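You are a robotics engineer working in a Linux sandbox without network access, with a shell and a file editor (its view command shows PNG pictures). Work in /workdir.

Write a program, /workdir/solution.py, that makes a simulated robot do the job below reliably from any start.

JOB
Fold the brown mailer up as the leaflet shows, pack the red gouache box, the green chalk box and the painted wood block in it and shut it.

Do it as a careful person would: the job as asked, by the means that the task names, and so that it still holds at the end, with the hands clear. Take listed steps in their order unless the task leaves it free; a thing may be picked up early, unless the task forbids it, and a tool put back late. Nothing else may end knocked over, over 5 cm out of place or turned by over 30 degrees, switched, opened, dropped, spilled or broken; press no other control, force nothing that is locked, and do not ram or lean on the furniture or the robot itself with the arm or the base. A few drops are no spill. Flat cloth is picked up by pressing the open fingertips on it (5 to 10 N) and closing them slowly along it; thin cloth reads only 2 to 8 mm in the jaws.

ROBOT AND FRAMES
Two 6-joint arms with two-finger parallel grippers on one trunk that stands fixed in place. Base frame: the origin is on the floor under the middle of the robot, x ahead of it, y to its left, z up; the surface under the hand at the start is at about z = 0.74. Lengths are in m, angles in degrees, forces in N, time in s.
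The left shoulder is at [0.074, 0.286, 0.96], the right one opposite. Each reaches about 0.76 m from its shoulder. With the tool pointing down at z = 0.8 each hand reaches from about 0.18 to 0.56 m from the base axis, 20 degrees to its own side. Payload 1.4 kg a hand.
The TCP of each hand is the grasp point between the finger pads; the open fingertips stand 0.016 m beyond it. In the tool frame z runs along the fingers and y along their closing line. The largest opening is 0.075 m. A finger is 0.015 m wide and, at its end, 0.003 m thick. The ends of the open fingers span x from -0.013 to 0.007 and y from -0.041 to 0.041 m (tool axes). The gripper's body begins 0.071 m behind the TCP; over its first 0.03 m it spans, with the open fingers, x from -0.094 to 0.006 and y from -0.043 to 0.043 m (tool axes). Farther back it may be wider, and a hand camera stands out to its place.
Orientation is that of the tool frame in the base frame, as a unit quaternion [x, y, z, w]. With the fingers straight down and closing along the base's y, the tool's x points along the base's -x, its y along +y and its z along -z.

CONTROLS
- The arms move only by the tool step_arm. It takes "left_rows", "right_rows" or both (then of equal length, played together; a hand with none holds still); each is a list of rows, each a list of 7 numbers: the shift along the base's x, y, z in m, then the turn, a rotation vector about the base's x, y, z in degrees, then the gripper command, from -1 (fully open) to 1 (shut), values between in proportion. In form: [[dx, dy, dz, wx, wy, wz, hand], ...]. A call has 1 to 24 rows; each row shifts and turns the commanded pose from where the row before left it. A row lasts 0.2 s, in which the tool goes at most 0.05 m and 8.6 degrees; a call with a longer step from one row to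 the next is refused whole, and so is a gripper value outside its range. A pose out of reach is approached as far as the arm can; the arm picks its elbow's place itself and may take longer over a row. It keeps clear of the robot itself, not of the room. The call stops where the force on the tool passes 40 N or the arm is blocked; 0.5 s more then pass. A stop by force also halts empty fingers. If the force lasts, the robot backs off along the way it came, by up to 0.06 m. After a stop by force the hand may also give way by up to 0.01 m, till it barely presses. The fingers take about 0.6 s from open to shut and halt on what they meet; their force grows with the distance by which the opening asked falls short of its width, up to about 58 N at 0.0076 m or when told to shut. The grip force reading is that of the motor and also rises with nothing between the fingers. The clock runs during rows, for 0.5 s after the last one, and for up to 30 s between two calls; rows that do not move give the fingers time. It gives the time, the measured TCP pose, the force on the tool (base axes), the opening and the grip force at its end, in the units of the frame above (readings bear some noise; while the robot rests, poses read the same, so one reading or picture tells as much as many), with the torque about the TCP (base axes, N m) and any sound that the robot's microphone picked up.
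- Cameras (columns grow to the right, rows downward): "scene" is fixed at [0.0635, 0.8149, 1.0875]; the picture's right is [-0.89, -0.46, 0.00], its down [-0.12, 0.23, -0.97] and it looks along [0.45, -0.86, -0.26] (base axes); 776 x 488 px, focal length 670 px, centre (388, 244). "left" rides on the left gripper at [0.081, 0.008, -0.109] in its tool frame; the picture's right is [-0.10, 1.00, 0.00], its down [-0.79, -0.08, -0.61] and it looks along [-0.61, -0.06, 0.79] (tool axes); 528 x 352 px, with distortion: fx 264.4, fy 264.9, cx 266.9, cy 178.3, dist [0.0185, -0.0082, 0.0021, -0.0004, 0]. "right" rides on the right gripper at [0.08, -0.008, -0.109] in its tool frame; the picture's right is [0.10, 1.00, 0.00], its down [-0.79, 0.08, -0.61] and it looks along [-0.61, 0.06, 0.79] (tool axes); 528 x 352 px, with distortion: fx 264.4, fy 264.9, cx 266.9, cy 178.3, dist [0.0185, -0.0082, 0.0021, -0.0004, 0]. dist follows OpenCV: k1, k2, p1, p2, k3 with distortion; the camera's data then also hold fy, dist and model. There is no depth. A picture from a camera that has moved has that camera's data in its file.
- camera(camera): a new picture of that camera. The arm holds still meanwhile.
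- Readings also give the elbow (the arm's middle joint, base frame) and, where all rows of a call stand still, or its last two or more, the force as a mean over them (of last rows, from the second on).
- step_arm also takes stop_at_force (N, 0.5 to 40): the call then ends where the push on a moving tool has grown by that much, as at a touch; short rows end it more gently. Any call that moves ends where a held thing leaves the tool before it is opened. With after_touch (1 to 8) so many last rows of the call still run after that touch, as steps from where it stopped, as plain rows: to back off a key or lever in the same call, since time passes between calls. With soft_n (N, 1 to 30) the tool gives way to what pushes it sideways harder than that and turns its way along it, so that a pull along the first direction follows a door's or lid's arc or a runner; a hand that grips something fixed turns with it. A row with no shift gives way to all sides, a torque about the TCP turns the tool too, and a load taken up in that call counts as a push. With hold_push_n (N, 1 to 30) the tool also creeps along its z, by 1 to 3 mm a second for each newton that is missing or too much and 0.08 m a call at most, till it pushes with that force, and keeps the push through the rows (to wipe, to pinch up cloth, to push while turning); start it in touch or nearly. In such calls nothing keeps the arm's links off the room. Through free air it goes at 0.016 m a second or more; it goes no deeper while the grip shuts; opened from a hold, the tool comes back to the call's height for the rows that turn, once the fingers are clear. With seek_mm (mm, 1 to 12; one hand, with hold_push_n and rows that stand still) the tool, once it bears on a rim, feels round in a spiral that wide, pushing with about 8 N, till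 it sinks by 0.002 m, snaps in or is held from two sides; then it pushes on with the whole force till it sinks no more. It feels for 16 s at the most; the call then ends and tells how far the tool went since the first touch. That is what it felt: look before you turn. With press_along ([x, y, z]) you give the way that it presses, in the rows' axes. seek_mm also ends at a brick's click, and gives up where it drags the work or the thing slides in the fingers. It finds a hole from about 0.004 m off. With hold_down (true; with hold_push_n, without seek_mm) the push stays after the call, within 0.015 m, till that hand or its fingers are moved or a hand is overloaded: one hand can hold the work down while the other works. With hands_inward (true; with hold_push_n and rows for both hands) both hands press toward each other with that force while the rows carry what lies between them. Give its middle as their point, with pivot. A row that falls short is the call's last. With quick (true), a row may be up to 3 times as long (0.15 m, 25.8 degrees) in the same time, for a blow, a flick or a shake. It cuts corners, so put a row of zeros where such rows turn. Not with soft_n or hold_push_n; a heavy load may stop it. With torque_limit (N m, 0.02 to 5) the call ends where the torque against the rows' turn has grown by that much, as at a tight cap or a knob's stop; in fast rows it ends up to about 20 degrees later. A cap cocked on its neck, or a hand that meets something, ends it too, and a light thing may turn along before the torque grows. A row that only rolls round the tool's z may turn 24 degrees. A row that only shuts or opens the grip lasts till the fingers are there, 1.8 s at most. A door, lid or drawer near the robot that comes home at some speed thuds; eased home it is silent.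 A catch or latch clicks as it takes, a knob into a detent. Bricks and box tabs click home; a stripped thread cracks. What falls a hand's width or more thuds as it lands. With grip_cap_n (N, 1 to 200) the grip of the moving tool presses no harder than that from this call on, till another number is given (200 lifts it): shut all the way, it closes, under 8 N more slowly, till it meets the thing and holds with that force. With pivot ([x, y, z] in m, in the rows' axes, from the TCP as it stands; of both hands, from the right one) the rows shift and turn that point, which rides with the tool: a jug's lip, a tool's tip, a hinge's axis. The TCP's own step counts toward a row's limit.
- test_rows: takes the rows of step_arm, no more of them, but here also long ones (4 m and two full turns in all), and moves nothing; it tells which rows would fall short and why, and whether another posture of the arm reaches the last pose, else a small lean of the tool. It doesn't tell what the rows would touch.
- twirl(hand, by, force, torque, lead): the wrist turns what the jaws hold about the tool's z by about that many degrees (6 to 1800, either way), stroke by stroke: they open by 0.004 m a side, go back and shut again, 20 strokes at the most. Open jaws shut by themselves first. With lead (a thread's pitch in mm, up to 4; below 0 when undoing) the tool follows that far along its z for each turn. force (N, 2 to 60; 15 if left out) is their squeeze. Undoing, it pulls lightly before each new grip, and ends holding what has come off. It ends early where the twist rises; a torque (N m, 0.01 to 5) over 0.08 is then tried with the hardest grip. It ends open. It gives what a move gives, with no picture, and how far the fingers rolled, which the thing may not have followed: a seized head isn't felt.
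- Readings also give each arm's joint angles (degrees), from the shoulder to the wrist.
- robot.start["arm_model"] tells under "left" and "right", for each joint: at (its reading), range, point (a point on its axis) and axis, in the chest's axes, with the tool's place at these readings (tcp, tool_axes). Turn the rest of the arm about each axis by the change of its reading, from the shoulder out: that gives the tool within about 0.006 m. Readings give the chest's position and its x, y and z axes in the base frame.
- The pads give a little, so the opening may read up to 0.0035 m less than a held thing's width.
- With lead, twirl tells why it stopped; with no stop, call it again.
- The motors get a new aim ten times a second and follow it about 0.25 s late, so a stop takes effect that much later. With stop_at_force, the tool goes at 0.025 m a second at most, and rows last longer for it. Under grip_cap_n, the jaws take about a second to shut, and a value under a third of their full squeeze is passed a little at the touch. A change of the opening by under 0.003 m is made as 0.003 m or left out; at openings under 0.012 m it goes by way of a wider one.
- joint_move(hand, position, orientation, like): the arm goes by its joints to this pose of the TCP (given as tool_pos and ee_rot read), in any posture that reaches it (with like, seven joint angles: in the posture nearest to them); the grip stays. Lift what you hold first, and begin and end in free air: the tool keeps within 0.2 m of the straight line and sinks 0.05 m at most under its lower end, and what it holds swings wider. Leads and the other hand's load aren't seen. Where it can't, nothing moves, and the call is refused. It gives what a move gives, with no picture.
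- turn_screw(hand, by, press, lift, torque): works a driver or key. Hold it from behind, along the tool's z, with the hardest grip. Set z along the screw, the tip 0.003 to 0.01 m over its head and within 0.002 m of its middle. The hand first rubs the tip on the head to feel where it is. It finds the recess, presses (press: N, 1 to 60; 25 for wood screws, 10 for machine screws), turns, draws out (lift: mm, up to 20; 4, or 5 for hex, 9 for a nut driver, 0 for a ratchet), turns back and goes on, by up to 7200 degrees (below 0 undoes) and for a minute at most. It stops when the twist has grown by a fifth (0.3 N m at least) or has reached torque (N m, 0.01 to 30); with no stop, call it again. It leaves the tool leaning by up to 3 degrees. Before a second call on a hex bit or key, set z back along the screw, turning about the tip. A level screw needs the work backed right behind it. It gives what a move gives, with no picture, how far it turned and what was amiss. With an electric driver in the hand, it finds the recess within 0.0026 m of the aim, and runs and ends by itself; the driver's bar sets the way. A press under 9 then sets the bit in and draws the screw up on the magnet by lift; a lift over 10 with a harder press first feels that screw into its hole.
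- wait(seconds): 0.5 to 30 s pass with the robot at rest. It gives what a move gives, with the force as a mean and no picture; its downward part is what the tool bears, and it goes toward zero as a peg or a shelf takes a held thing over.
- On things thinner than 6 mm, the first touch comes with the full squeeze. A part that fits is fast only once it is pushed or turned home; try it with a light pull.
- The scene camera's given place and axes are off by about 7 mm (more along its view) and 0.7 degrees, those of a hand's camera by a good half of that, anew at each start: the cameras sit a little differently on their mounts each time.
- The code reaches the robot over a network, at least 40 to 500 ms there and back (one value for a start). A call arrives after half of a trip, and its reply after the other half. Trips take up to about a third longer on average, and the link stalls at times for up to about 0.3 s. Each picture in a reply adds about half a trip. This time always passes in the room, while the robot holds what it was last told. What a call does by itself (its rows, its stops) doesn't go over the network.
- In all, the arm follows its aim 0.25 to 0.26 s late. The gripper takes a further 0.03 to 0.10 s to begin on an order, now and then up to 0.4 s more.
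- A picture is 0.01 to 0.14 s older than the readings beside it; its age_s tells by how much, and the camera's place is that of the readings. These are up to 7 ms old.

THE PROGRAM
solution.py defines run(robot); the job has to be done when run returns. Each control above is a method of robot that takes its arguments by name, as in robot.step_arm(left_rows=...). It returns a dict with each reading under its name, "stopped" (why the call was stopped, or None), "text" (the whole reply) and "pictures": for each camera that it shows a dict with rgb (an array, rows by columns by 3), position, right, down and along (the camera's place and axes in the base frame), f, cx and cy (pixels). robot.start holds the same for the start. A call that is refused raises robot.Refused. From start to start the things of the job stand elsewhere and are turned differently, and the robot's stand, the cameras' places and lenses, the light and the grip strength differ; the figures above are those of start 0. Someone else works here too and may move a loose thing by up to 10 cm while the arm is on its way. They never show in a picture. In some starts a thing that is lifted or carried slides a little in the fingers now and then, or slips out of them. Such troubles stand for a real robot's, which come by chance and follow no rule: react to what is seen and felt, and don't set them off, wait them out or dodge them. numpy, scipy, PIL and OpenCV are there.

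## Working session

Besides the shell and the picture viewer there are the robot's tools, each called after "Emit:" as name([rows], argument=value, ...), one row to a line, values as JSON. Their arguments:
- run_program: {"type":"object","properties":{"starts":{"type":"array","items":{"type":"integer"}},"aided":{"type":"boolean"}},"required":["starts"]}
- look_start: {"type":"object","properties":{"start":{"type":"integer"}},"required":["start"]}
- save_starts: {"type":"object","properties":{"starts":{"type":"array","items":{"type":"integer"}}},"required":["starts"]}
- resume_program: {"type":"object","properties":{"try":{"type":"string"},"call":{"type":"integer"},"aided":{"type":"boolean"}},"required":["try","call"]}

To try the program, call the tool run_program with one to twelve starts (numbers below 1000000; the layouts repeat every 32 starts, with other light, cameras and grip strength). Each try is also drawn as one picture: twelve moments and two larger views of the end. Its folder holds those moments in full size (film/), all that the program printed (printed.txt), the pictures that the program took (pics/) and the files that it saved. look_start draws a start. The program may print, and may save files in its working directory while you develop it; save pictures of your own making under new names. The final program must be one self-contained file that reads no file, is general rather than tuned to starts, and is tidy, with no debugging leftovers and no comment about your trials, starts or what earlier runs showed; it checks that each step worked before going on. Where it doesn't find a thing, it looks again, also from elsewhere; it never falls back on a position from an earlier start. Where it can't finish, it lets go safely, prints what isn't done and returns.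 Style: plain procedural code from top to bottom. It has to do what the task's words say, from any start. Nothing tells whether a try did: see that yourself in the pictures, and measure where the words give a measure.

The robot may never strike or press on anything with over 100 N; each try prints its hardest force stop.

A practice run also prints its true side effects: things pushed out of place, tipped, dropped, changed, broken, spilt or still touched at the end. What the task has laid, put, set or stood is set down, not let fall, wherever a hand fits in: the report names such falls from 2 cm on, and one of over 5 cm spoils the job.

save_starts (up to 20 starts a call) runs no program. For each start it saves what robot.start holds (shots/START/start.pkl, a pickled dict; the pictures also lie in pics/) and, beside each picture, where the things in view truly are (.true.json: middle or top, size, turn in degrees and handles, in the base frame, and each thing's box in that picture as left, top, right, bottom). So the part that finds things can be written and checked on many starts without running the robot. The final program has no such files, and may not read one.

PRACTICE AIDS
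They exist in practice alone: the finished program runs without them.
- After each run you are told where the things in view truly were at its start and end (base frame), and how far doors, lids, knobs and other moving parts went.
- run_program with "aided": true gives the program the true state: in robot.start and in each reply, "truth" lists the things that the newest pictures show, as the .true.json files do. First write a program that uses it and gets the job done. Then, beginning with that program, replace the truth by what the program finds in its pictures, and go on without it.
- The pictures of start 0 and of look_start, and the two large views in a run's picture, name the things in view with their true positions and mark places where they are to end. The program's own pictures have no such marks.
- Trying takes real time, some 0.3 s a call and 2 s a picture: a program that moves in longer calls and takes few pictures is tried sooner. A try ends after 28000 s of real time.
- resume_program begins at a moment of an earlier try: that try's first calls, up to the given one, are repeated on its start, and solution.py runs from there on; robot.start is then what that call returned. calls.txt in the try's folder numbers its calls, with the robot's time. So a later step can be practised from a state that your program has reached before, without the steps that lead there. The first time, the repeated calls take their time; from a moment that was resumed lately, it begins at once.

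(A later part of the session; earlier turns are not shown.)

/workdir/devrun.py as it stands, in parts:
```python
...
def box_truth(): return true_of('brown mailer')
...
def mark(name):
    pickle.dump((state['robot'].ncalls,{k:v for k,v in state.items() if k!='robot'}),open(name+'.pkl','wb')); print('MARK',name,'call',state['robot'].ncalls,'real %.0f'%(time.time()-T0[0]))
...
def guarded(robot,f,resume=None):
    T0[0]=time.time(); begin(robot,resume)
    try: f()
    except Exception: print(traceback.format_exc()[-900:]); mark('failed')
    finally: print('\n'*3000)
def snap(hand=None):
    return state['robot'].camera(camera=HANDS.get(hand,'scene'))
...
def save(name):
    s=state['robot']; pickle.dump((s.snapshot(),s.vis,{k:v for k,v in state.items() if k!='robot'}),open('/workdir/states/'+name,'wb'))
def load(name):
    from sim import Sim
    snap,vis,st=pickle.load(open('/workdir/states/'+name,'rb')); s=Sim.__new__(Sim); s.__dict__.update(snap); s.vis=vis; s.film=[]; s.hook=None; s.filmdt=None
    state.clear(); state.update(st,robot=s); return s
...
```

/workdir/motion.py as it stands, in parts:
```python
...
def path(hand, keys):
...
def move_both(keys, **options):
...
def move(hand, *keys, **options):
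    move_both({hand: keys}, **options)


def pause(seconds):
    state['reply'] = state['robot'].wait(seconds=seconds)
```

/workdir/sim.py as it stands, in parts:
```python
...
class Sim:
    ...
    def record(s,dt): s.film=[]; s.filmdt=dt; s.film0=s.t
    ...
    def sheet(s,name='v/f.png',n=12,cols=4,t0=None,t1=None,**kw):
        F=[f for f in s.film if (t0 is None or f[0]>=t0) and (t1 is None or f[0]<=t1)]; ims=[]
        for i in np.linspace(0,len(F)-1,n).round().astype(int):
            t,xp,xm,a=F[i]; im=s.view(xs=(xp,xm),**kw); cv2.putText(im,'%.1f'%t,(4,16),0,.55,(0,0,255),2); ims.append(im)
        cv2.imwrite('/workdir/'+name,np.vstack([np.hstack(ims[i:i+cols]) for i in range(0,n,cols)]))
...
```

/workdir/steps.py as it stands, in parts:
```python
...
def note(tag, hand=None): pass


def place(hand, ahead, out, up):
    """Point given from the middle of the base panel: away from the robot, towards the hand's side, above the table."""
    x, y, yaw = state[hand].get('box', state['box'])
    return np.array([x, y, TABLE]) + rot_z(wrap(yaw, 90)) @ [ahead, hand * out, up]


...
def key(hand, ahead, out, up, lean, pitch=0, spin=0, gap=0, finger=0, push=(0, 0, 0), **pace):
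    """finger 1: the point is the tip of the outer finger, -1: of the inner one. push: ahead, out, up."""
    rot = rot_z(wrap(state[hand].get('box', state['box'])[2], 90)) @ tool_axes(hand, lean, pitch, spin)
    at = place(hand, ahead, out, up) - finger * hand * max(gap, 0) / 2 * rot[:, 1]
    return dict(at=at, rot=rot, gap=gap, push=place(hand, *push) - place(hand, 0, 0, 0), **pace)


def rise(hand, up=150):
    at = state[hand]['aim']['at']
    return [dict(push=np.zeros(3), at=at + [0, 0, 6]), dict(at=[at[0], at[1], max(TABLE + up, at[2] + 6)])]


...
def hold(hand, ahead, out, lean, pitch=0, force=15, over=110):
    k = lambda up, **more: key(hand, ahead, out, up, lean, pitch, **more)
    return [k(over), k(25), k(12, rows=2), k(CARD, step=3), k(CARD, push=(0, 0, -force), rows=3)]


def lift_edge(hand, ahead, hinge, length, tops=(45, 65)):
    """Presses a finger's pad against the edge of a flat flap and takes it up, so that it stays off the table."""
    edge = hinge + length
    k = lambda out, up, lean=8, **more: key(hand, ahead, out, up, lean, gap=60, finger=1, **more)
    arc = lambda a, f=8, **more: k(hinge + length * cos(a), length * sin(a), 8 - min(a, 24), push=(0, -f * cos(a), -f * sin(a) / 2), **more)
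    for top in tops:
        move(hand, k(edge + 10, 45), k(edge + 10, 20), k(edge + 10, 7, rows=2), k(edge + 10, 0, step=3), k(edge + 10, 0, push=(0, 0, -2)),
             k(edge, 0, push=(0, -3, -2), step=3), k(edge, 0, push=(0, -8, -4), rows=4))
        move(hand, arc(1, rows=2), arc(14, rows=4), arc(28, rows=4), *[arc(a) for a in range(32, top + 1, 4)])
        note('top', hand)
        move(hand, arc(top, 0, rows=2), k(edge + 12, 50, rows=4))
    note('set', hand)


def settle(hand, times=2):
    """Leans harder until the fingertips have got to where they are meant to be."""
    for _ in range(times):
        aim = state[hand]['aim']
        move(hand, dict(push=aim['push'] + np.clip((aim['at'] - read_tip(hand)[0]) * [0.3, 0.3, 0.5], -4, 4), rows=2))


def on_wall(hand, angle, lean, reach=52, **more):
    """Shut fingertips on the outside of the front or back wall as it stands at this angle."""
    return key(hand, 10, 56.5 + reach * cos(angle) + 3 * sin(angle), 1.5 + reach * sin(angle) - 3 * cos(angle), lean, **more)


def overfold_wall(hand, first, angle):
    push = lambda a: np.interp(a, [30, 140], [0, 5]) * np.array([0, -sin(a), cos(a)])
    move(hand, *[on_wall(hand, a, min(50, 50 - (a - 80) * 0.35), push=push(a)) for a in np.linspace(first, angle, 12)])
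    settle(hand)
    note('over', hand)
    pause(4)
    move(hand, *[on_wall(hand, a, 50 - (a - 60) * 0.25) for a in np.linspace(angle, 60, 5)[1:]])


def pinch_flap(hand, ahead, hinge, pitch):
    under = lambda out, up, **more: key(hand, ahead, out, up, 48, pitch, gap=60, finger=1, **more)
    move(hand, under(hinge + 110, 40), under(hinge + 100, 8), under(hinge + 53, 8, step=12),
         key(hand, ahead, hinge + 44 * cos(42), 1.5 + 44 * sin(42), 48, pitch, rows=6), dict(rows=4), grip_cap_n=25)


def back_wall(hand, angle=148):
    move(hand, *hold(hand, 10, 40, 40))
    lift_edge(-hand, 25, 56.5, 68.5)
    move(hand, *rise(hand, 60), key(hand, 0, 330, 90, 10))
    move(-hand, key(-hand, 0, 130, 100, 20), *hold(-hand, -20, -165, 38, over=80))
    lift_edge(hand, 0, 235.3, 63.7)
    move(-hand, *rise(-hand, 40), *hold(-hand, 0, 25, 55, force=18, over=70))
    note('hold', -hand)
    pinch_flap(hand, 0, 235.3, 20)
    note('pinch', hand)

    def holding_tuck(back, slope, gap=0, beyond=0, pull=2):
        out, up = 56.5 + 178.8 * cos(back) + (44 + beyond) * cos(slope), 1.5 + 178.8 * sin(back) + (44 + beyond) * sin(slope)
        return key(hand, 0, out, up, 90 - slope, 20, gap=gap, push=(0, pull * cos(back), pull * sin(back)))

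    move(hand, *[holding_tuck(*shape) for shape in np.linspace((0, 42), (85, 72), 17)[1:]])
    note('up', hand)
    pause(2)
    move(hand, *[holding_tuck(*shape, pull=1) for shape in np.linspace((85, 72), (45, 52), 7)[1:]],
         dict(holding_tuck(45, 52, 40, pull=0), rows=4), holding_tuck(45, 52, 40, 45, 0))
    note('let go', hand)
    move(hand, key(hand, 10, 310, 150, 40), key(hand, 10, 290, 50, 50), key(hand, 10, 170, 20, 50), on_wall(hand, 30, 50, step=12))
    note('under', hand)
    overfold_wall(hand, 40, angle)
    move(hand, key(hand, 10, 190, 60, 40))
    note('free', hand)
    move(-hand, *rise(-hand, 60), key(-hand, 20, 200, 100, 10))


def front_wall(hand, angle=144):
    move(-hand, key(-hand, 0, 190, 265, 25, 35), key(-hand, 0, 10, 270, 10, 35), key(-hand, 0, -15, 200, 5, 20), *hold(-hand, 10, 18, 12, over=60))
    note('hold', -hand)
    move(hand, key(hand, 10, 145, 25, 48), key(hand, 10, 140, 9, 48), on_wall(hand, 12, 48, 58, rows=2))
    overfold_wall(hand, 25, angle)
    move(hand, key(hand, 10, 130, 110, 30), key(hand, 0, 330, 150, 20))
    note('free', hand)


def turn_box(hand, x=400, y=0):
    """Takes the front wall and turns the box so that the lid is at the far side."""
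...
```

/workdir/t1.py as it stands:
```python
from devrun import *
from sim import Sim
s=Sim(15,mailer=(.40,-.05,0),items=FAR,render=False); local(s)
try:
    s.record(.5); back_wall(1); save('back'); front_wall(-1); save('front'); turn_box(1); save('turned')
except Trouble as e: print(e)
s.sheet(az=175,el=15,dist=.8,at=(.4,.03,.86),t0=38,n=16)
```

View /workdir/v/f.png

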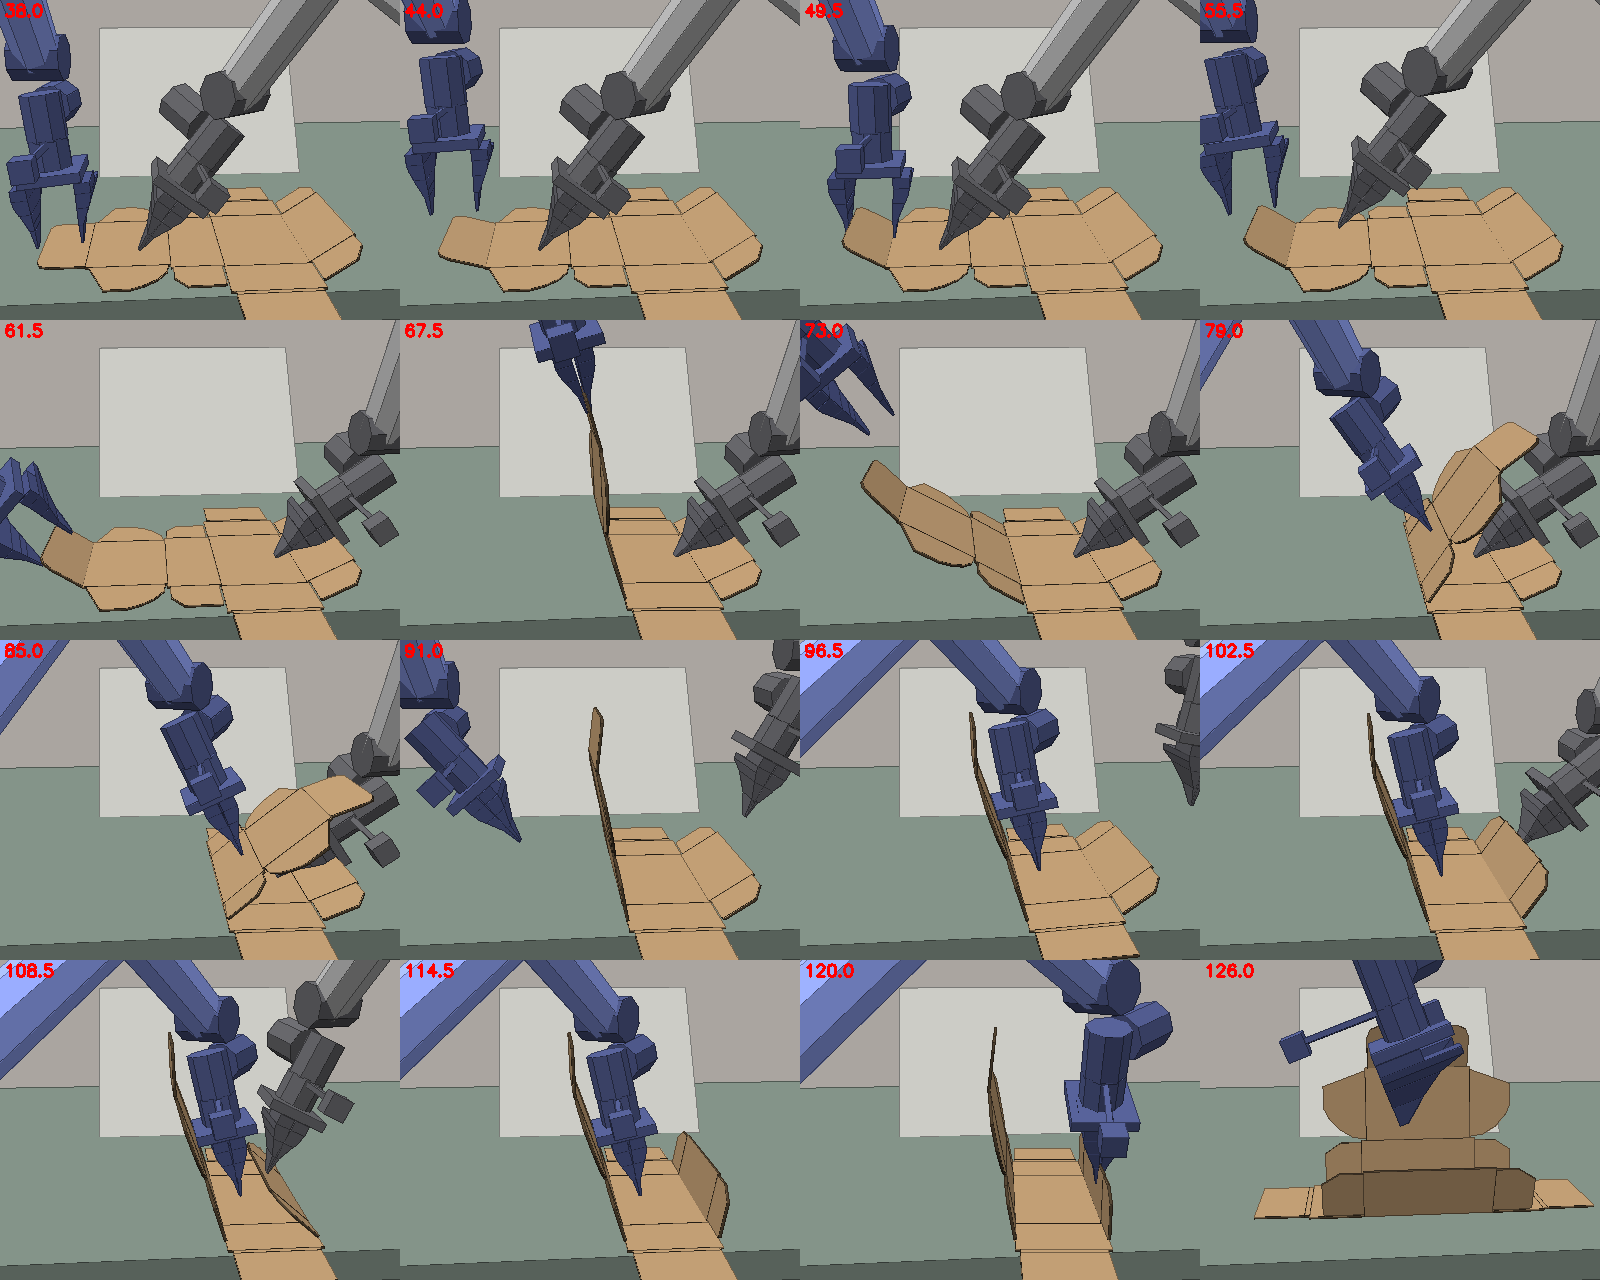

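```bash
cd /workdir && cat > solution.py <<'E'
import sys; sys.path.insert(0,'/workdir')
from devrun import *
def go():
    back_wall(1); mark('back'); front_wall(-1); mark('front'); turn_box(1); mark('box'); snap()
def run(robot): guarded(robot,go,('020_start15','turned'))
E
```

```text
(no output)
```

Emit:
resume_program(try="runs/020_start15", call=69, aided=true)

```text
start 15: the program ran to its end; ended at 225 s after 41 calls; force stops 0; side effects: none; picture: runs/026_start15/film.png
truly, at the start (base frame, m): brown mailer middle [0.4, -0.052, 0.741], turned -86.0 degrees; red gouache box middle [0.382, -0.353, 0.748], turned -162.0 degrees; brown mailer inside top [0.404, -0.051, 0.743], turned -86.0 degrees; green chalk box middle [0.55, -0.374, 0.748], turned -155.0 degrees; painted wood block middle [0.47, 0.342, 0.748], turned 14.0 degrees; brown mailer left front ear middle [0.303, 0.055, 0.741], turned to -0.0 degrees (shut 90.0, open 0.0); brown mailer left outer wall middle [0.391, 0.074, 0.741], turned to -0.0 degrees (shut 90.0, open 0.0); brown mailer left wall top middle [0.389, 0.111, 0.741], turned to 0.0 degrees (shut 90.0, open 0.0); brown mailer left inner wall middle [0.386, 0.149, 0.741], turned to 0.0 degrees (shut 90.0, open 0.0); brown mailer front wall middle [0.309, -0.058, 0.741], turned to 0.0 degrees (shut 90.0, open 0.0); brown mailer left back ear middle [0.482, 0.067, 0.741], turned to 0.0 degrees (shut 90.0, open 0.0); brown mailer right front ear middle [0.318, -0.17, 0.741], turned to -0.0 degrees (shut 90.0, open 0.0); brown mailer back wall middle [0.491, -0.045, 0.741], turned to -0.0 degrees (shut 90.0, open 0.0); brown mailer right outer wall middle [0.408, -0.177, 0.741], turned to -0.0 degrees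 (shut 90.0, open 0.0); brown mailer left lid wing middle [0.573, 0.065, 0.741], turned to 0.0 degrees (shut 90.0, open 0.0); brown mailer right wall top middle [0.411, -0.215, 0.741], turned to 0.0 degrees (shut 90.0, open 0.0)
truly, at the end (base frame, m): brown mailer middle [0.396, -0.009, 0.741], turned -92.0 degrees; red gouache box middle [0.382, -0.353, 0.748], turned -162.0 degrees; brown mailer inside top [0.4, -0.009, 0.743], turned -92.0 degrees; green chalk box middle [0.55, -0.374, 0.748], turned -155.0 degrees; painted wood block middle [0.47, 0.342, 0.748], turned 14.0 degrees; brown mailer front wall middle [0.334, -0.008, 0.775], turned to 80.6 degrees (shut 90.0, open 0.0); brown mailer left front ear middle [0.337, 0.105, 0.774], turned to -0.9 degrees (shut 90.0, open 0.0); brown mailer lid middle [0.485, -0.012, 0.861], turned to 0.4 degrees (shut 90.0, open 0.0); brown mailer left lid wing middle [0.488, 0.093, 0.861], turned to 0.1 degrees (shut 90.0, open 0.0); brown mailer back wall middle [0.462, -0.011, 0.775], turned to 74.6 degrees (shut 90.0, open 0.0); brown mailer left outer wall middle [0.4, 0.116, 0.742], turned to 0.0 degrees (shut 90.0, open 0.0); brown mailer tuck flap middle [0.501, -0.012, 0.945], turned to 11.9 degrees (shut 90.0, open 0.0); brown mailer left back ear middle [0.47, 0.101, 0.772], turned to -12.6 degrees (shut 90.0, open 0.0); brown mailer right front ear middle [0.331, -0.12, 0.774], turned to -0.9 degrees (shut 90.0, open 0.0); brown mailer left wall top middle [0.401, 0.154, 0.742], turned to -0.0 degrees (shut 90.0, open 0.0); brown mailer right lid wing middle [0.483, -0.117, 0.861], turned to -0.1 degrees (shut 90.0, open 0.0)
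truly, parts that move: brown mailer left front ear turns from 90 (shut) to 0 (open) degrees: -0 at the start, -6.1 to -0 on the way, -0.9 at the end; brown mailer left outer wall turns from 90 (shut) to 0 (open) degrees: -0 at the start, -0 to 0.7 on the way, 0 at the end; brown mailer left wall top turns from 90 (shut) to 0 (open) degrees: 0 at the start, 0 to 0 on the way, -0 at the end; brown mailer left inner wall turns from 90 (shut) to 0 (open) degrees: 0 at the start, 0 to 0 on the way, -0 at the end; brown mailer front wall turns from 90 (shut) to 0 (open) degrees: 0 at the start, 0 to 138 on the way, 80.6 at the end; brown mailer left back ear turns from 90 (shut) to 0 (open) degrees: 0 at the start, -27.9 to 0.1 on the way, -12.6 at the end; brown mailer right front ear turns from 90 (shut) to 0 (open) degrees: -0 at the start, -6.1 to -0 on the way, -0.9 at the end; brown mailer back wall turns from 90 (shut) to 0 (open) degrees: -0 at the start, -0 to 147.1 on the way, 74.6 at the end
```

```bash
cd /workdir && ./last 200
```

```text
/workdir/runs/026_start15
 72 109 top    r e(-1,9,-12) w1 F(-3,10,-1) g60 F=25 B=3 box(-2,-4,0) tilt3
 75 119 top    r e(0,5,-8) w1 F(-4,7,1) g60 F=60 B=0
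 76 121 set    r e(-3,5,-6) w1 F(3,-1,-2) g60 F=27
 80 137 top    l e(0,4,-9) w1 F(0,7,-2) g60 T=34
 83 148 top    l e(0,-3,-10) w2 F(-1,4,-1) g60 T=71
 84 150 set    l e(-1,3,-4) w1 F(2,0,0) g60 T=35
 85 154 hold   r e(-3,2,-3) w1 F(-3,2,21) g0 F=16 box(-1,-1,0)
 86 159 pinch  l e(-1,-1,-3) w2 F(1,0,-3) g12
 87 163 up     l e(0,9,-6) w2 F(-2,3,-3) g2 T=-10 Lid=7 B=76 tilt2
 89 169 let go l e(5,-2,3) w2 F(0,-1,-2) g40 F=14 T=8 B=34 Lid=1
 90 172 under  l e(19,10,16) w5 F(-2,8,7) g0 Lid=3 B=51
 93 178 over   l e(1,-1,1) w2 F(2,2,12) g0 B=146 Lid=-1 rbe=-25 lbe=-25
 96 186 free   l e(-2,1,-4) w0 F(0,0,-2) g0 B=85 lbe=-13 rbe=-13
MARK back call 97 real 376
 99 196 hold   l e(0,1,-4) w1 F(-2,3,18) g0 B=76 F=21
103 204 over   r e(-2,1,0) w2 F(-4,5,5) g0 F=138 rfe=-5 lfe=-5
106 213 free   r e(-5,3,-3) w0 F(-4,-1,-1) g0 F=81 rfe=-1 lfe=-1
MARK front call 106 real 478
107 217 grip   l e(0,2,-9) w1 F(2,-3,-1) g10 box(-1,1,0)
108 222 turned l e(0,2,-3) w0 F(2,-2,-2) g2 F=86 box(-3,-8,0) tilt3
109 224 free   l e(2,-2,-1) w2 F(-1,0,-1) g40 F=81 T=12 box(-4,-9,-2)
MARK box call 109 real 530
```

```bash
cd /workdir && ls runs/026_start15 runs/026_start15/film
```

```text
runs/026_start15:
back.pkl
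box.pkl
calls.txt
film
film.png
front.pkl
pics
printed.txt
solution.py

runs/026_start15/film:
00_96s.png
01_105s.png
02_121s.png
03_129s.png
04_137s.png
05_159s.png
06_169s.png
07_189s.png
08_202s.png
09_213s.png
10_225s.png
11_225s.png
```

View /workdir/runs/026_start15/film.png

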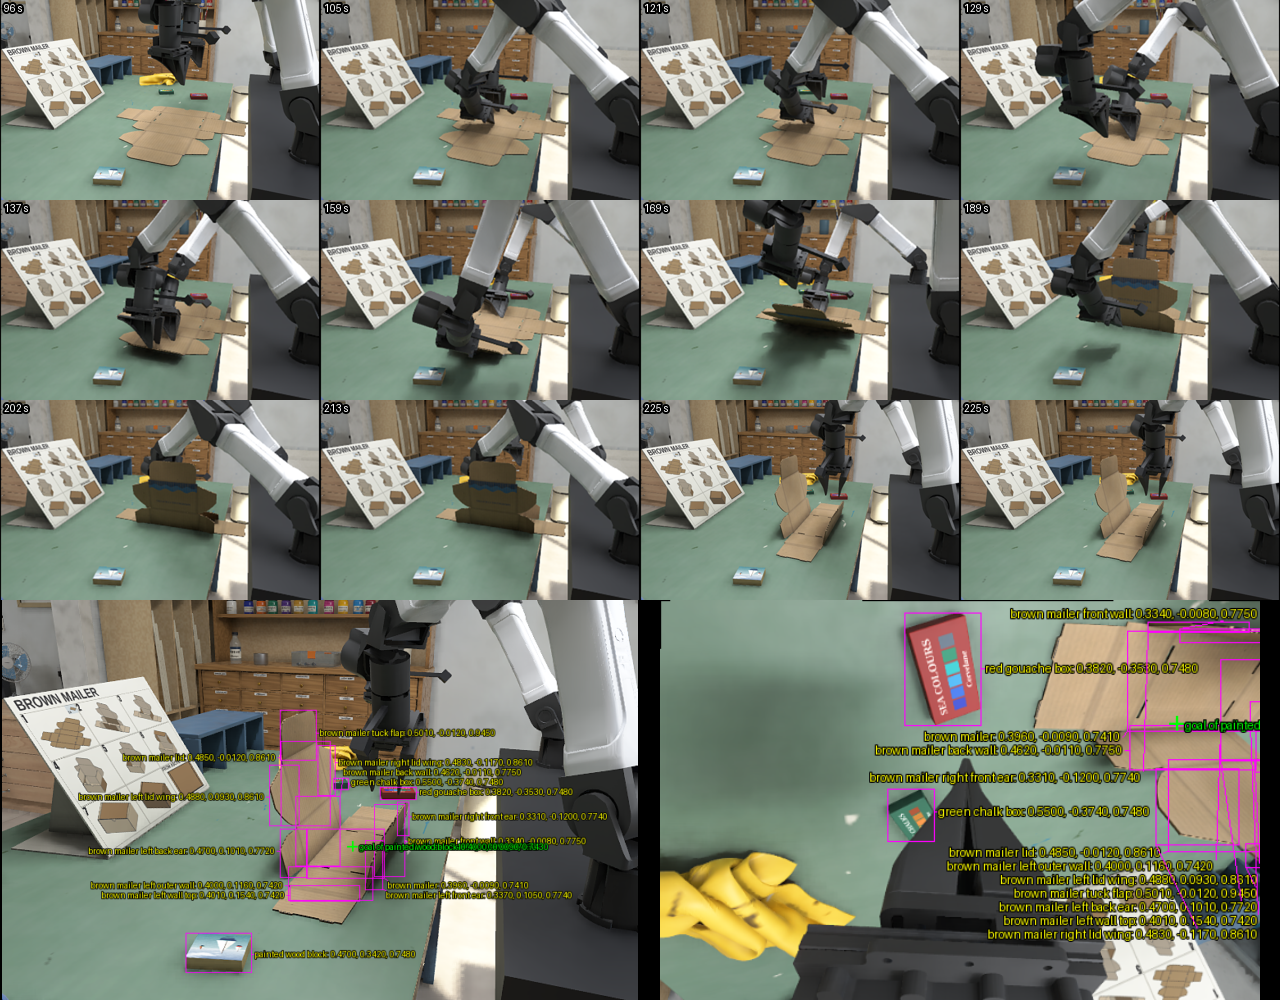

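```bash
cd /workdir && python3 - <<'E'
s=open('steps.py').read()
a=s.index('def overfold_wall'); b=s.index('def pinch_flap')
s=s[:a]+'''def overfold_wall(hand, first, angle):
    push = lambda a: np.interp(a, [30, 140], [0, 5]) * np.array([0, -sin(a), cos(a)])
    move(hand, *[on_wall(hand, a, 40, push=push(a)) for a in np.linspace(first, angle, 12)])
    settle(hand)
    note('over', hand)
    pause(4)
    move(hand, *[on_wall(hand, a, 40) for a in np.linspace(angle, 60, 5)[1:]])


'''+s[b:]
s=s.replace("def back_wall(hand, angle=148):\n    move(hand, *hold(hand, 10, 40, 40))","def back_wall(hand, angle=143):\n    move(hand, *hold(hand, 10, 10, 42))")
s=s.replace("move(hand, key(hand, 10, 310, 150, 40), key(hand, 10, 290, 50, 50), key(hand, 10, 170, 20, 50), on_wall(hand, 30, 50, step=12))",
"move(hand, key(hand, 10, 320, 150, 35), key(hand, 10, 300, 25, 35), key(hand, 10, 200, 15, 35), on_wall(hand, 35, 35, step=12))")
s=s.replace("overfold_wall(hand, 40, angle)","overfold_wall(hand, 45, angle)")
s=s.replace("key(-hand, 0, 190, 265, 25, 35), key(-hand, 0, 10, 270, 10, 35), key(-hand, 0, -15, 200, 5, 20), *hold(-hand, 10, 18, 12, over=60))",
"key(-hand, 0, 190, 270, 25, 35), key(-hand, 0, 0, 275, 10, 38), key(-hand, 0, -25, 200, 0, 30), key(-hand, 0, -20, 40, 0, 10), *hold(-hand, 0, 20, 0, 10, over=30))")
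s=s.replace("key(hand, 10, 145, 25, 48), key(hand, 10, 140, 9, 48), on_wall(hand, 12, 48, 58, rows=2))","key(hand, 10, 145, 25, 45), key(hand, 10, 140, 8, 45), on_wall(hand, 10, 45, 58, rows=2))")
s=s.replace("def front_wall(hand, angle=144)","def front_wall(hand, angle=146)")
s+='''

def grip_front_wall(hand, out=55, lean=25):
    k = lambda ahead, up, gap, **more: key(hand, ahead, out + (up - 40) * sin(lean), up, lean, 5, -90, gap=gap, **more)
    return [k(-66, 120, 45), k(-63, 40, 45, step=20), k(-62, 40, 0, rows=5), k(-62, 40, 0, push=(0, 0, -3), rows=4)]


def let_go(hand, gap=40, back=70):
    aim = state[hand]['aim']
    return [dict(gap=gap, push=np.zeros(3), rows=3), dict(at=aim['at'] - back * aim['rot'][:, 2])]


def ears(hand):
    move_both({-hand: grip_front_wall(-hand), hand: [key(hand, -105, 150, 120, 20, 12)]}, grip_cap_n=25)
    note('grip', -hand)
    k = lambda ahead, out, up=35, **more: key(hand, ahead, out, up, 20, 12, **{'step': 10, **more})
    move(hand, k(-105, 120, step=30), k(-62, 116), k(-40, 90))
    note('90', hand)
    move(hand, k(-30, 62), k(-28, 45), k(-35, 42, push=(-2, 0, 0)))
    note('over', hand)
    pause(5)
    move(hand, k(-22, 55), k(-25, 100), k(-20, 150, 60, step=30))
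    note('free', hand)
    k = lambda ahead, out, lean, up=22, **more: key(hand, ahead, out, up, lean, 40, **{'step': 10, **more})
    move(hand, k(0, 200, 45, 50, step=30), k(85, 190, 45, 30, step=30), k(85, 122, 45, step=20), k(50, 112, 45), k(28, 95, 40))
    note('90', hand)
    move(hand, k(20, 70, 30), k(26, 50, 25), k(38, 48, 25, push=(2, 0, 0)))
    note('over', hand)
    pause(5)
    move(hand, k(22, 55, 25), k(18, 100, 35), k(10, 150, 35, 50, step=30), key(hand, -30, 170, 120, 25, 15))
    note('free', hand)
    move(-hand, *let_go(-hand))
'''
open('steps.py','w').write(s)
E
cat > t2.py <<'E'
from devrun import *
s=load('turned'); state['box']=box_truth(); s.record(.3)
try:
    ears(1); t=s.t; ears(-1); save('ears')
except Trouble as e: print(e); t=s.t
s.sheet(az=150,el=40,dist=.6,at=(.4,.03,.82),n=16,t1=t)
E
python3 t1.py | tail -14; python3 t2.py
```

```text
 17  55 set    l e(1,4,0) w1 F(0,0,0) g60 T=34  {lf1|T 5 rf1|Lid 9 rf-1|Lid 9}
 18  60 hold   r e(2,3,1) w0 F(-1,3,20) g0 F=26 box(2,3,0)  {rf1|Lid 9 rf-1|Lid 9 rf-1|rfe 1 rbody|F 3 rf-1|F 1 rf1|base 10 rf-1|base 9}
 19  65 pinch  l e(-1,-1,0) w0 F(-1,1,0) g3 Lid=2 T=40  {rbody|F 2 rf-1|F 1 lf1|T 8 lf-1|T 13}
 20  68 up     l e(-1,9,-5) w2 F(0,2,-2) g3 B=72 Lid=14 T=-13 tilt1  {lf1|T 9 lf-1|T 9 rbody|F 4 rf-1|F 1}
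 22  73 let go l e(2,1,4) w1 F(0,0,0) g40 B=32 Lid=-2 T=17  {lf1|T 9 lf-1|T 9 rf-1|F 2 rbody|F 7}
 23  78 under  l e(0,1,-1) w0 F(0,1,0) g0 F=24 B=60 Lid=13  {rbody|F 2 rf-1|F 1 lbody|T 1 lbody|Lid 1 lbody|rW 0}
 26  83 over   l e(2,7,0) w2 F(-2,15,4) g0 B=139 Lid=2 rbe=-4 lbe=-4  {lbody|Lid 1 rbody|F 17 rf-1|F 1 lbody|rW 1 lf-1|B 9 lf1|B 4}
 29  90 free   l e(1,3,0) w1 F(0,0,0) g0 F=21 B=79 Lid=0 rbe=0 lbe=0 box(2,1,0)  {lf1|B 5 lf-1|B 11 rbody|F 17}
 32 101 hold   l e(2,2,1) w0 F(0,1,21) g0 F=33  {rbody|F 2 lf-1|base 13 lf1|base 12}
 36 108 over   r e(3,1,4) w1 F(1,4,11) g0 F=139 rfe=-4 lfe=-4 box(3,3,0)  {rf1|F 6 rf-1|F 6}
 39 116 free   r e(0,3,0) w1 F(0,0,0) g0 F=80 rfe=0 lfe=0 box(4,5,1)  {rf1|F 6 rf-1|F 6}
 40 121 grip   l e(0,-1,2) w0 F(0,0,1) g3 F=90 box(6,-3,0)  {lf1|base 13 lf-1|base 14 lf-1|F 9 lf1|F 8}
 41 125 turned l e(5,-1,2) w1 F(1,0,1) g3 box(5,-6,1)  {lf1|F 10 lf-1|F 8}
 42 128 free   l e(3,-1,4) w1 F(0,0,0) g40 F=80 box(6,-6,0)  {lf1|F 8 lf-1|F 8}
 44 134 grip   r e(1,1,-2) w1 F(0,0,3) g3 F=85 B=79 T=18 box(1,-2,-2)  {rf1|F 10 rf-1|F 11}
 45 138 90     l e(-6,5,-1) w2 F(-1,2,2) g0 lfe=72  {rf1|F 8 rf-1|F 6 lf-1|lfe 3}
 46 139 over   l e(-8,50,-2) w10 F(-2,14,10) g0 lfe=82 box(1,-3,-3)  {lf-1|lfe 20 rf1|F 8 rf-1|F 6}
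 48 147 free   l e(2,2,1) w1 F(0,0,0) g0 lfe=47 box(2,-6,-3)  {lf-1|lfe 23 rf1|F 9 rf-1|F 8}
 49 152 90     l e(6,5,1) w2 F(1,1,0) g0 B=81 lbe=69  {rf1|F 10 rf-1|F 9 lf-1|lbe 9}
 50 154 over   l e(11,16,2) w4 F(-2,4,3) g0 B=71 lbe=125 box(4,-7,-4)  {lf-1|lbe 5 rf1|F 9 rf-1|F 8 lf-1|lfe 4 lf1|lfe 5}
 52 162 free   l e(1,0,1) w0 F(0,0,0) g0 B=79 lbe=70 box(5,-8,-4)  {lf-1|lbe 5 rf1|F 8 rf-1|F 8 lf1|lfe 3 lf-1|lfe 2}
 55 171 grip   l e(2,0,-1) w1 F(1,-1,2) g3 box(3,-3,2)  {rf1|F 4 rf-1|F 5 lf1|F 10 lf-1|F 11}
 56 174 90     r e(-7,7,-2) w2 F(-1,2,1) g0 rfe=74  {lf1|F 7 lf-1|F 8 rf1|rfe 3}
 57 176 over   r e(-10,55,-3) w11 F(-3,14,10) g0 rfe=82 box(4,-1,3)  {lf1|F 9 lf-1|F 8 rf1|rfe 17}
 59 183 free   r e(1,2,0) w0 F(0,0,0) g0 rfe=47 box(6,2,4)  {lf1|F 9 lf-1|F 9 rf1|rfe 15}
 60 188 90     r e(7,20,0) w5 F(-3,7,6) g0 B=92 rbe=57 box(8,5,6)  {lf1|F 10 lf-1|F 13 rf1|rbe 18 rf1|rfe 3}
 61 190 over   r e(18,59,2) w13 F(-8,14,14) g0 rbe=48 rfe=63 box(15,15,10)  {lf1|F 26 lf-1|F 13 rf1|rfe 10 rf1|rbe 19}
 63 199 free   r e(1,0,1) w0 F(0,0,0) g0 B=79 rbe=30 rfe=47 box(11,14,6)  {lf1|F 25 lf-1|F 16 rf1|rfe 8 rf1|rbe 15}
```

View /workdir/v/f.png

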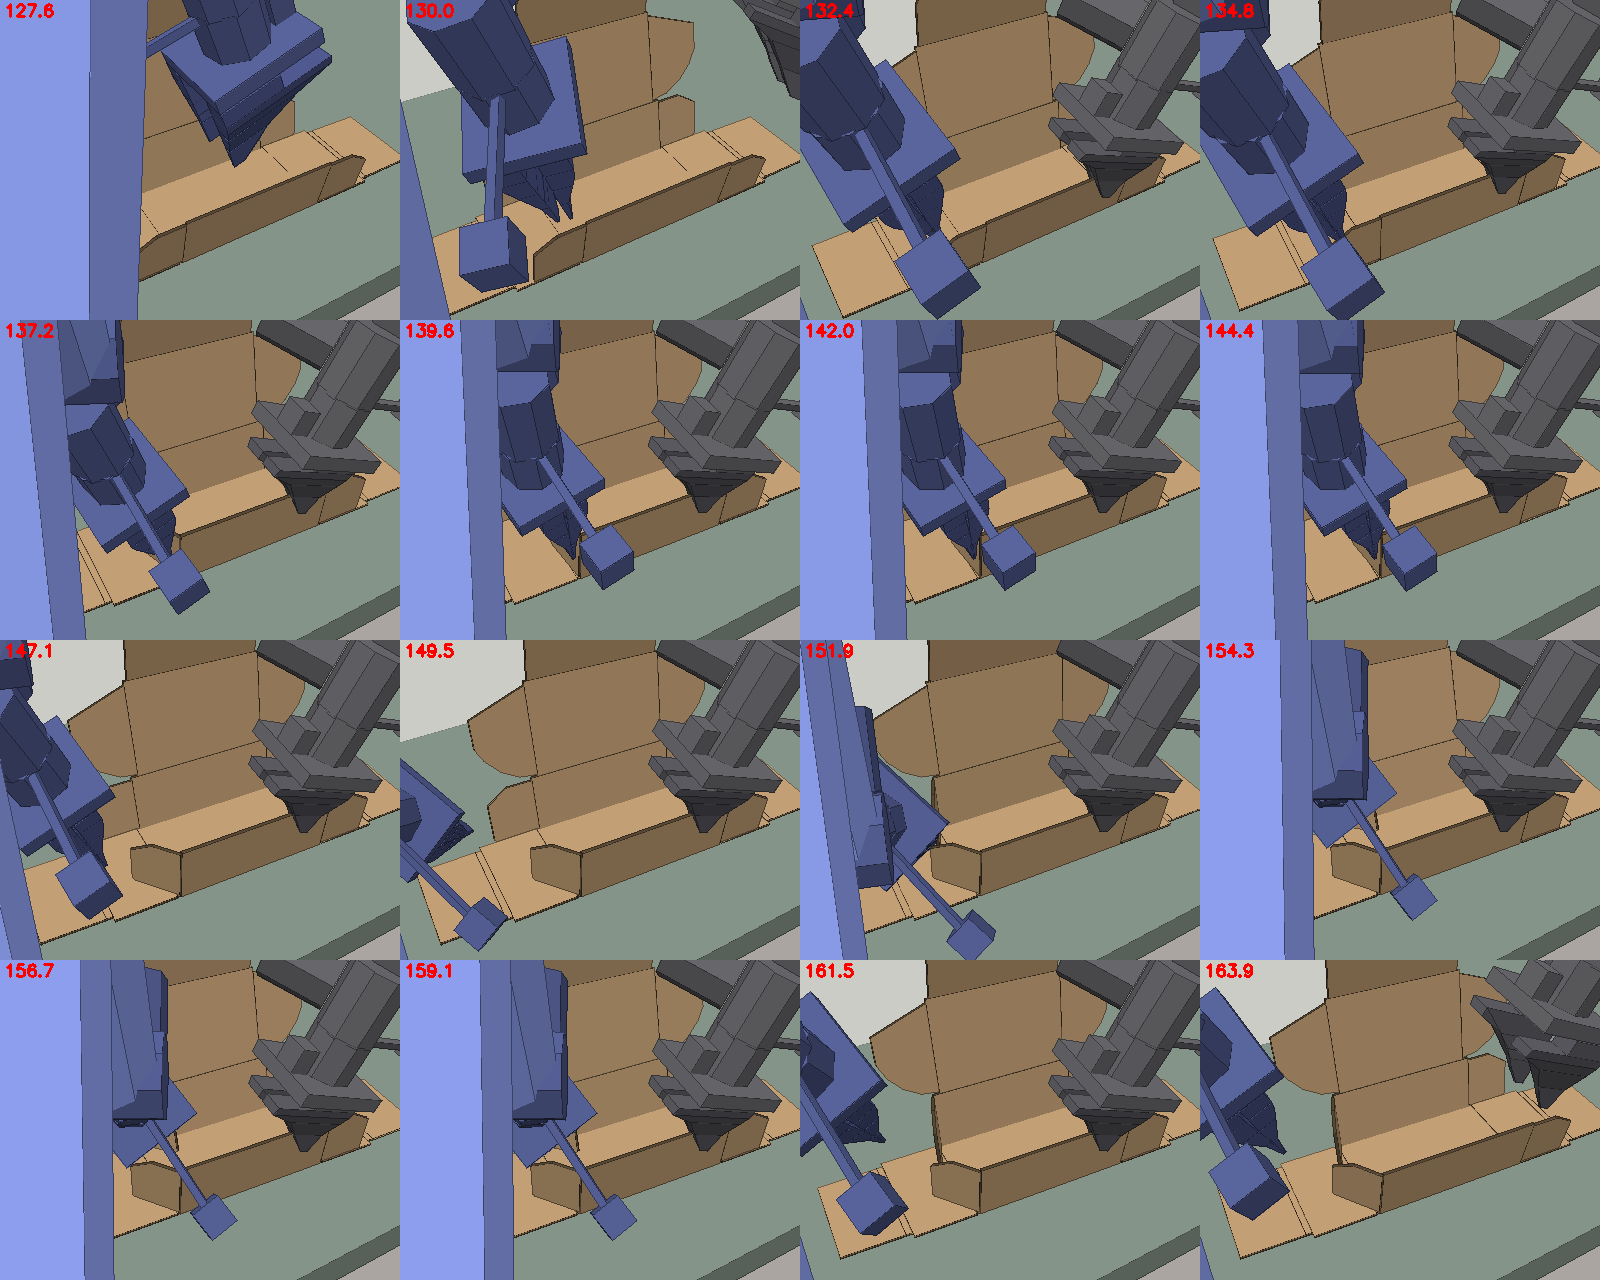

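```bash
cd /workdir && python3 - <<'E'
s=open('steps.py').read()
a=s.index('def grip_front_wall')
s=s[:a]+'''def let_go(hand, gap=40, back=70):
    aim = state[hand]['aim']
    return [dict(gap=gap, push=np.zeros(3), rows=3), dict(at=aim['at'] - back * aim['rot'][:, 2])]


def hold_base(hand):
    return hold(hand, -20, 42, 10, 20, over=100)


def fold_ear(hand, end, angle=158):
    """end 1: the ear of the back wall, -1: of the front wall."""
    def on_ear(a, reach=44, force=0, **more):
        wall = np.interp(a, [0, 60, 150], [81, 86, 74])
        inward = reach * sin(a) - 4 * cos(a)
        pitch = np.interp(a, [20, 90], [25, 40]) if end > 0 else np.interp(a, [0, 90, 150], [15, -3, -12])
        return key(hand, end * (56.5 + 22 * cos(wall) - inward * sin(wall)), 87.4 + reach * cos(a) + 4 * sin(a), 1.5 + 22 * sin(wall) + inward * cos(wall),
                   46, pitch, 0 if end > 0 else -90, push=(-end * force * cos(a), -force * sin(a), 0), **more)

    start = on_ear(-25, 50)
    beside = place(hand, 0, 60, 20) - place(hand, 0, 0, 0)
    move(hand, dict(start, at=place(hand, -20, 190, 80)), dict(start, at=start['at'] + beside), dict(start, step=15),
         *[on_ear(a, force=a / 70) for a in np.linspace(0, angle, 15)])
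    settle(hand, 1)
    note('over', hand)
    pause(5)
    move(hand, *[on_ear(a) for a in np.linspace(angle, 55, 6)[1:]], dict(at=place(hand, end * 10, 170, 70)))
    note('free', hand)


def ears(hand):
    move_both({-hand: hold_base(-hand), hand: [key(hand, -20, 190, 120, 30, 20)]})
    note('hold', -hand)
    fold_ear(hand, 1)
    fold_ear(hand, -1)
    move(-hand, *rise(-hand, 110))
'''
open('steps.py','w').write(s)
E
python3 t2.py
```

```text
 43 133 hold   r e(-3,-3,2) w0 F(-2,1,21) g0 F=80 B=79 T=18  {rf1|base 12 rf-1|base 12}
 46 140 over   l e(3,1,1) w1 F(-2,3,2) g0 B=73 lbe=157 box(1,0,0)  {lf-1|lbe 3 lf1|lbe 1}
 48 147 free   l e(1,2,1) w0 F(0,0,0) g0 B=79 lbe=89 box(2,0,-1)  {lf-1|lbe 3}
 51 157 over   l e(1,-5,3) w2 F(2,3,0) g0 F=70 lfe=159 box(4,-1,-1)  {lf1|lfe 2 rf-1|F 1 lf-1|lfe 7}
 53 164 free   l e(3,2,2) w1 F(0,0,0) g0 F=80 lfe=93  {lf-1|lfe 4}
 56 172 hold   l e(-1,-1,2) w0 F(-3,2,27) g0  {lf1|base 28 lf-1|base 2}
 59 180 over   r e(-11,4,-18) w5 F(-2,1,3) g0 B=85 rbe=142 rW=-2 box(7,1,1)  {rf1|rbe 2 rf-1|rbe 3 rf1|rW 0}
 61 187 free   r e(1,2,1) w0 F(0,0,0) g0 B=79 rbe=79 rW=0 box(9,1,1)  {rf1|rW 0 rf1|rbe 3 rf-1|rbe 2 rf1|base 8 rf-1|base 5}
 64 197 over   r e(1,3,1) w1 F(2,5,2) g0 F=69 rfe=164 box(10,2,1)  {rf-1|rfe 5 lf1|F 2 rf1|rfe 4}
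 66 204 free   r e(3,2,2) w1 F(0,0,0) g0 F=80 rfe=97  {rf1|rfe 3 rf-1|rfe 3}
```

```bash
cd /workdir && python3 - <<'E'
s=open('steps.py').read()
s=s.replace("def fold_ear(hand, end, angle=158)","def fold_ear(hand, end, angle=154)")
s=s.replace("def lift_edge(hand, ahead, hinge, length, tops=(45, 65)):","def lift_edge(hand, ahead, hinge, length, pitch=0, tops=(45, 65)):")
s=s.replace("key(hand, ahead, out, up, lean, gap=60, finger=1, **more)\n    arc","key(hand, ahead, out, up + 6 * sin(pitch), lean, pitch, gap=60, finger=1, **more)\n    arc")
s+='''

def roll_side(hand):
    def on_inner(outer, roll, lean, gap, reach=48, **more):
        """The inner finger's tip on the inner wall, when the outer wall stands at one angle and the inner one is rolled by the other."""
        slope = outer + roll
        out = 90.7 + 69.1 * cos(outer) + 6.9 * cos(outer + roll / 2) + reach * cos(slope) + 2 * sin(slope)
        up = 1.5 + 69.1 * sin(outer) + 6.9 * sin(outer + roll / 2) + reach * sin(slope) - 2 * cos(slope)
        return key(hand, -15, out, up, lean, 20, gap=gap, finger=-1, **{'step': 10, **more})

    move(hand, key(hand, -15, 250, 30, 48, 20), key(hand, -15, 245, 9, 48, 20), key(hand, -15, 214, 9, 48, 20, step=12), on_inner(0, 40, 48, 0),
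         on_inner(20, 48, 48, 0), on_inner(45, 58, 42, 35), on_inner(60, 66, 36, 60))
    note('60', hand)
    move(hand, on_inner(75, 76, 28, 75), on_inner(88, 90, 20, 70))
    note('90', hand)
    move(hand, on_inner(90, 105, 15, 60), on_inner(90, 120, 10, 52), on_inner(90, 135, 6, 43), on_inner(90, 150, 3, 33))
    note('150', hand)
    move(hand, on_inner(90, 165, 0, 22, rows=2), key(hand, -15, 87.3, 22, 0, 20, gap=0, rows=3), dict(rows=6), grip_cap_n=25)
    note('pinch', hand)
    move(hand, *let_go(hand, 36, 80))
    note('free', hand)


def side(hand):
    move_both({-hand: hold_base(-hand), hand: [key(hand, -29, 220, 120, 15, 20, gap=60)]})
    note('hold', -hand)
    lift_edge(hand, -29, 165, 72.5, 10)
    roll_side(hand)
    move(-hand, *rise(-hand, 110))
'''
open('steps.py','w').write(s)
E
cat > t2.py <<'E'
from devrun import *
s=load('turned'); state['box']=box_truth()
ears(1); state['box']=box_truth(); ears(-1); save('ears')
E
cat > t3.py <<'E'
from devrun import *
s=load('ears'); state['box']=box_truth(); s.record(.3); t0=s.t; note('start')
try:
    side(1); t=s.t; state['box']=box_truth(); side(-1); save('sides')
except Trouble as e: print(e); t=s.t
s.sheet(az=185,el=25,dist=.55,at=(.4,.08,.82),n=16,t0=t0+22,t1=t)
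E
python3 t2.py | grep -v hold; python3 t3.py
```

```text
 46 140 over   l e(2,1,0) w1 F(-2,3,2) g0 B=75 lbe=153 box(1,0,0)  {lf-1|lbe 3}
 48 147 free   l e(1,2,1) w0 F(0,0,0) g0 B=79 lbe=87 box(2,0,-1)  {lf-1|lbe 3}
 51 157 over   l e(-5,4,1) w1 F(2,4,0) g0 F=68 lfe=158 box(4,-1,-1)  {lf1|lfe 2 rf-1|F 1 lf-1|lfe 5}
 53 164 free   l e(3,2,2) w1 F(0,0,0) g0 F=80 lfe=92  {lf-1|lfe 4}
 59 180 over   r e(-12,3,-19) w5 F(-2,2,4) g0 B=86 Lid=-2 rbe=140 rW=-3 box(3,1,1)  {rf1|rbe 3 rf-1|rbe 3 rf1|rW 1}
 61 187 free   r e(1,2,1) w0 F(0,0,0) g0 B=79 rbe=78 rW=0 box(5,2,2)  {rf1|rW 1 rf1|rbe 3 rf-1|rbe 2 rf1|base 7 rf-1|base 5}
 64 197 over   r e(-3,5,1) w1 F(2,4,2) g0 F=70 rfe=159 box(6,2,2)  {rf-1|rfe 3 rf1|rfe 4}
 66 204 free   r e(3,2,2) w1 F(0,0,0) g0 F=80 rfe=94  {rf1|rfe 3 rf-1|rfe 4}
 67 206 start  F=80 B=79 T=18 rbe=78 rfe=94 lbe=87 lfe=92  {lf1|base 27 lf-1|base 2}
 69 212 hold   r e(-1,-1,2) w0 F(-4,3,28) g0  {rf1|base 14 rf-1|base 14}
 71 220 top    l e(-1,-5,1) w1 F(0,4,3) g60 lt=19 lI=28  {lf1|table 17 lf1|lI 12 lf-1|lI 1}
 74 230 top    l e(1,-11,-1) w2 F(-1,1,1) g60 lO=2 lt=36 lI=36 box(1,0,0)  {lf1|lI 9 lf1|table 18}
 75 232 set    l e(0,3,0) w1 F(0,0,0) g60 lO=0 lt=12 lI=11  {lf1|lI 2}
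 77 238 60     l e(1,2,0) w1 F(0,1,0) g60 lO=62 lt=34 lI=30  {lf-1|lI 6}
 78 240 90     l e(1,1,2) w0 F(0,1,1) g70 lbe=89 lO=88 lt=48 lI=41  {lf-1|lI 2}
 79 242 150    l e(3,1,16) w1 F(-2,2,10) g33 lbe=96 lfe=96 lO=91 lt=52 lI=87  {lf-1|lI 7 lf1|lO 13}
 80 244 pinch  l e(2,-3,22) w1 F(2,4,4) g18 lbe=90 lfe=90 lO=89 lt=48 lI=114  {lf1|lO 14 lf-1|lI 27}
 81 246 free   l e(3,-1,4) w1 F(0,0,0) g36 lbe=87 lfe=92 lO=50 lt=27 lI=60  {lf1|lO 10 lf-1|lI 23 lf1|lt 2}
 83 251 hold   l e(-1,0,2) w1 F(-3,3,27) g0 lO=44 lt=40 lI=74  {lf1|lI 1 lbody|lI 3 lf1|base 28 lf-1|base 2}
 85 258 top    r e(-3,-5,0) w1 F(3,4,3) g60 rt=19 rI=26  {lbody|lI 4 lf1|lI 1 rf-1|table 20 rf-1|rI 9 rf1|rI 2}
 88 269 top    r e(-3,-9,-1) w2 F(0,1,0) g60 rO=2 rt=36 rI=35 box(2,-1,-2)  {rf-1|rI 9 lbody|lI 3 lf1|lI 1 rf-1|table 18}
 89 271 set    r e(0,3,0) w1 F(0,0,0) g60 rO=0 rt=11 rI=11  {lbody|lI 2 lf1|lI 1 rf-1|rI 3}
 91 277 60     r e(-5,-1,-1) w1 F(-1,1,1) g60 rO=52 rt=42 rI=39 box(3,-2,-2)  {lbody|lI 3 lf1|lI 1 rf1|rI 6 rf-1|rI 1}
 92 279 90     r e(-1,10,-4) w3 F(0,2,1) g70 rbe=83 rO=67 rt=18 rI=16  {lbody|lI 3 lf1|lI 1 rf1|rI 2 rf-1|rt 4 rf-1|rO 3}
 93 280 150    r e(0,17,15) w3 F(2,5,11) g44 rbe=85 rO=73 rI=41  {rf-1|rO 23 lbody|lI 2 lf1|lI 1 rf-1|rt 26 rbody|rI 26 rf1|rI 33}
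 94 283 pinch  r e(-1,28,14) w5 F(1,6,13) g42 rbe=80 rfe=81 rO=55 rt=41 rI=38 lO=42  {lbody|lI 1 lf1|lI 0 rbody|rI 28 rf1|rI 17 rf-1|rO 6 rf-1|rt 17 rf1|rfe 7}
 95 285 free   r e(6,8,4) w3 F(0,1,0) g36 rfe=94 rO=57 rt=32 rI=29  {lbody|lI 3 lf1|lI 1 rbody|rI 31 rf1|rfe 6 rf1|rI 23 rf-1|rt 17 rf-1|rI 2}
```

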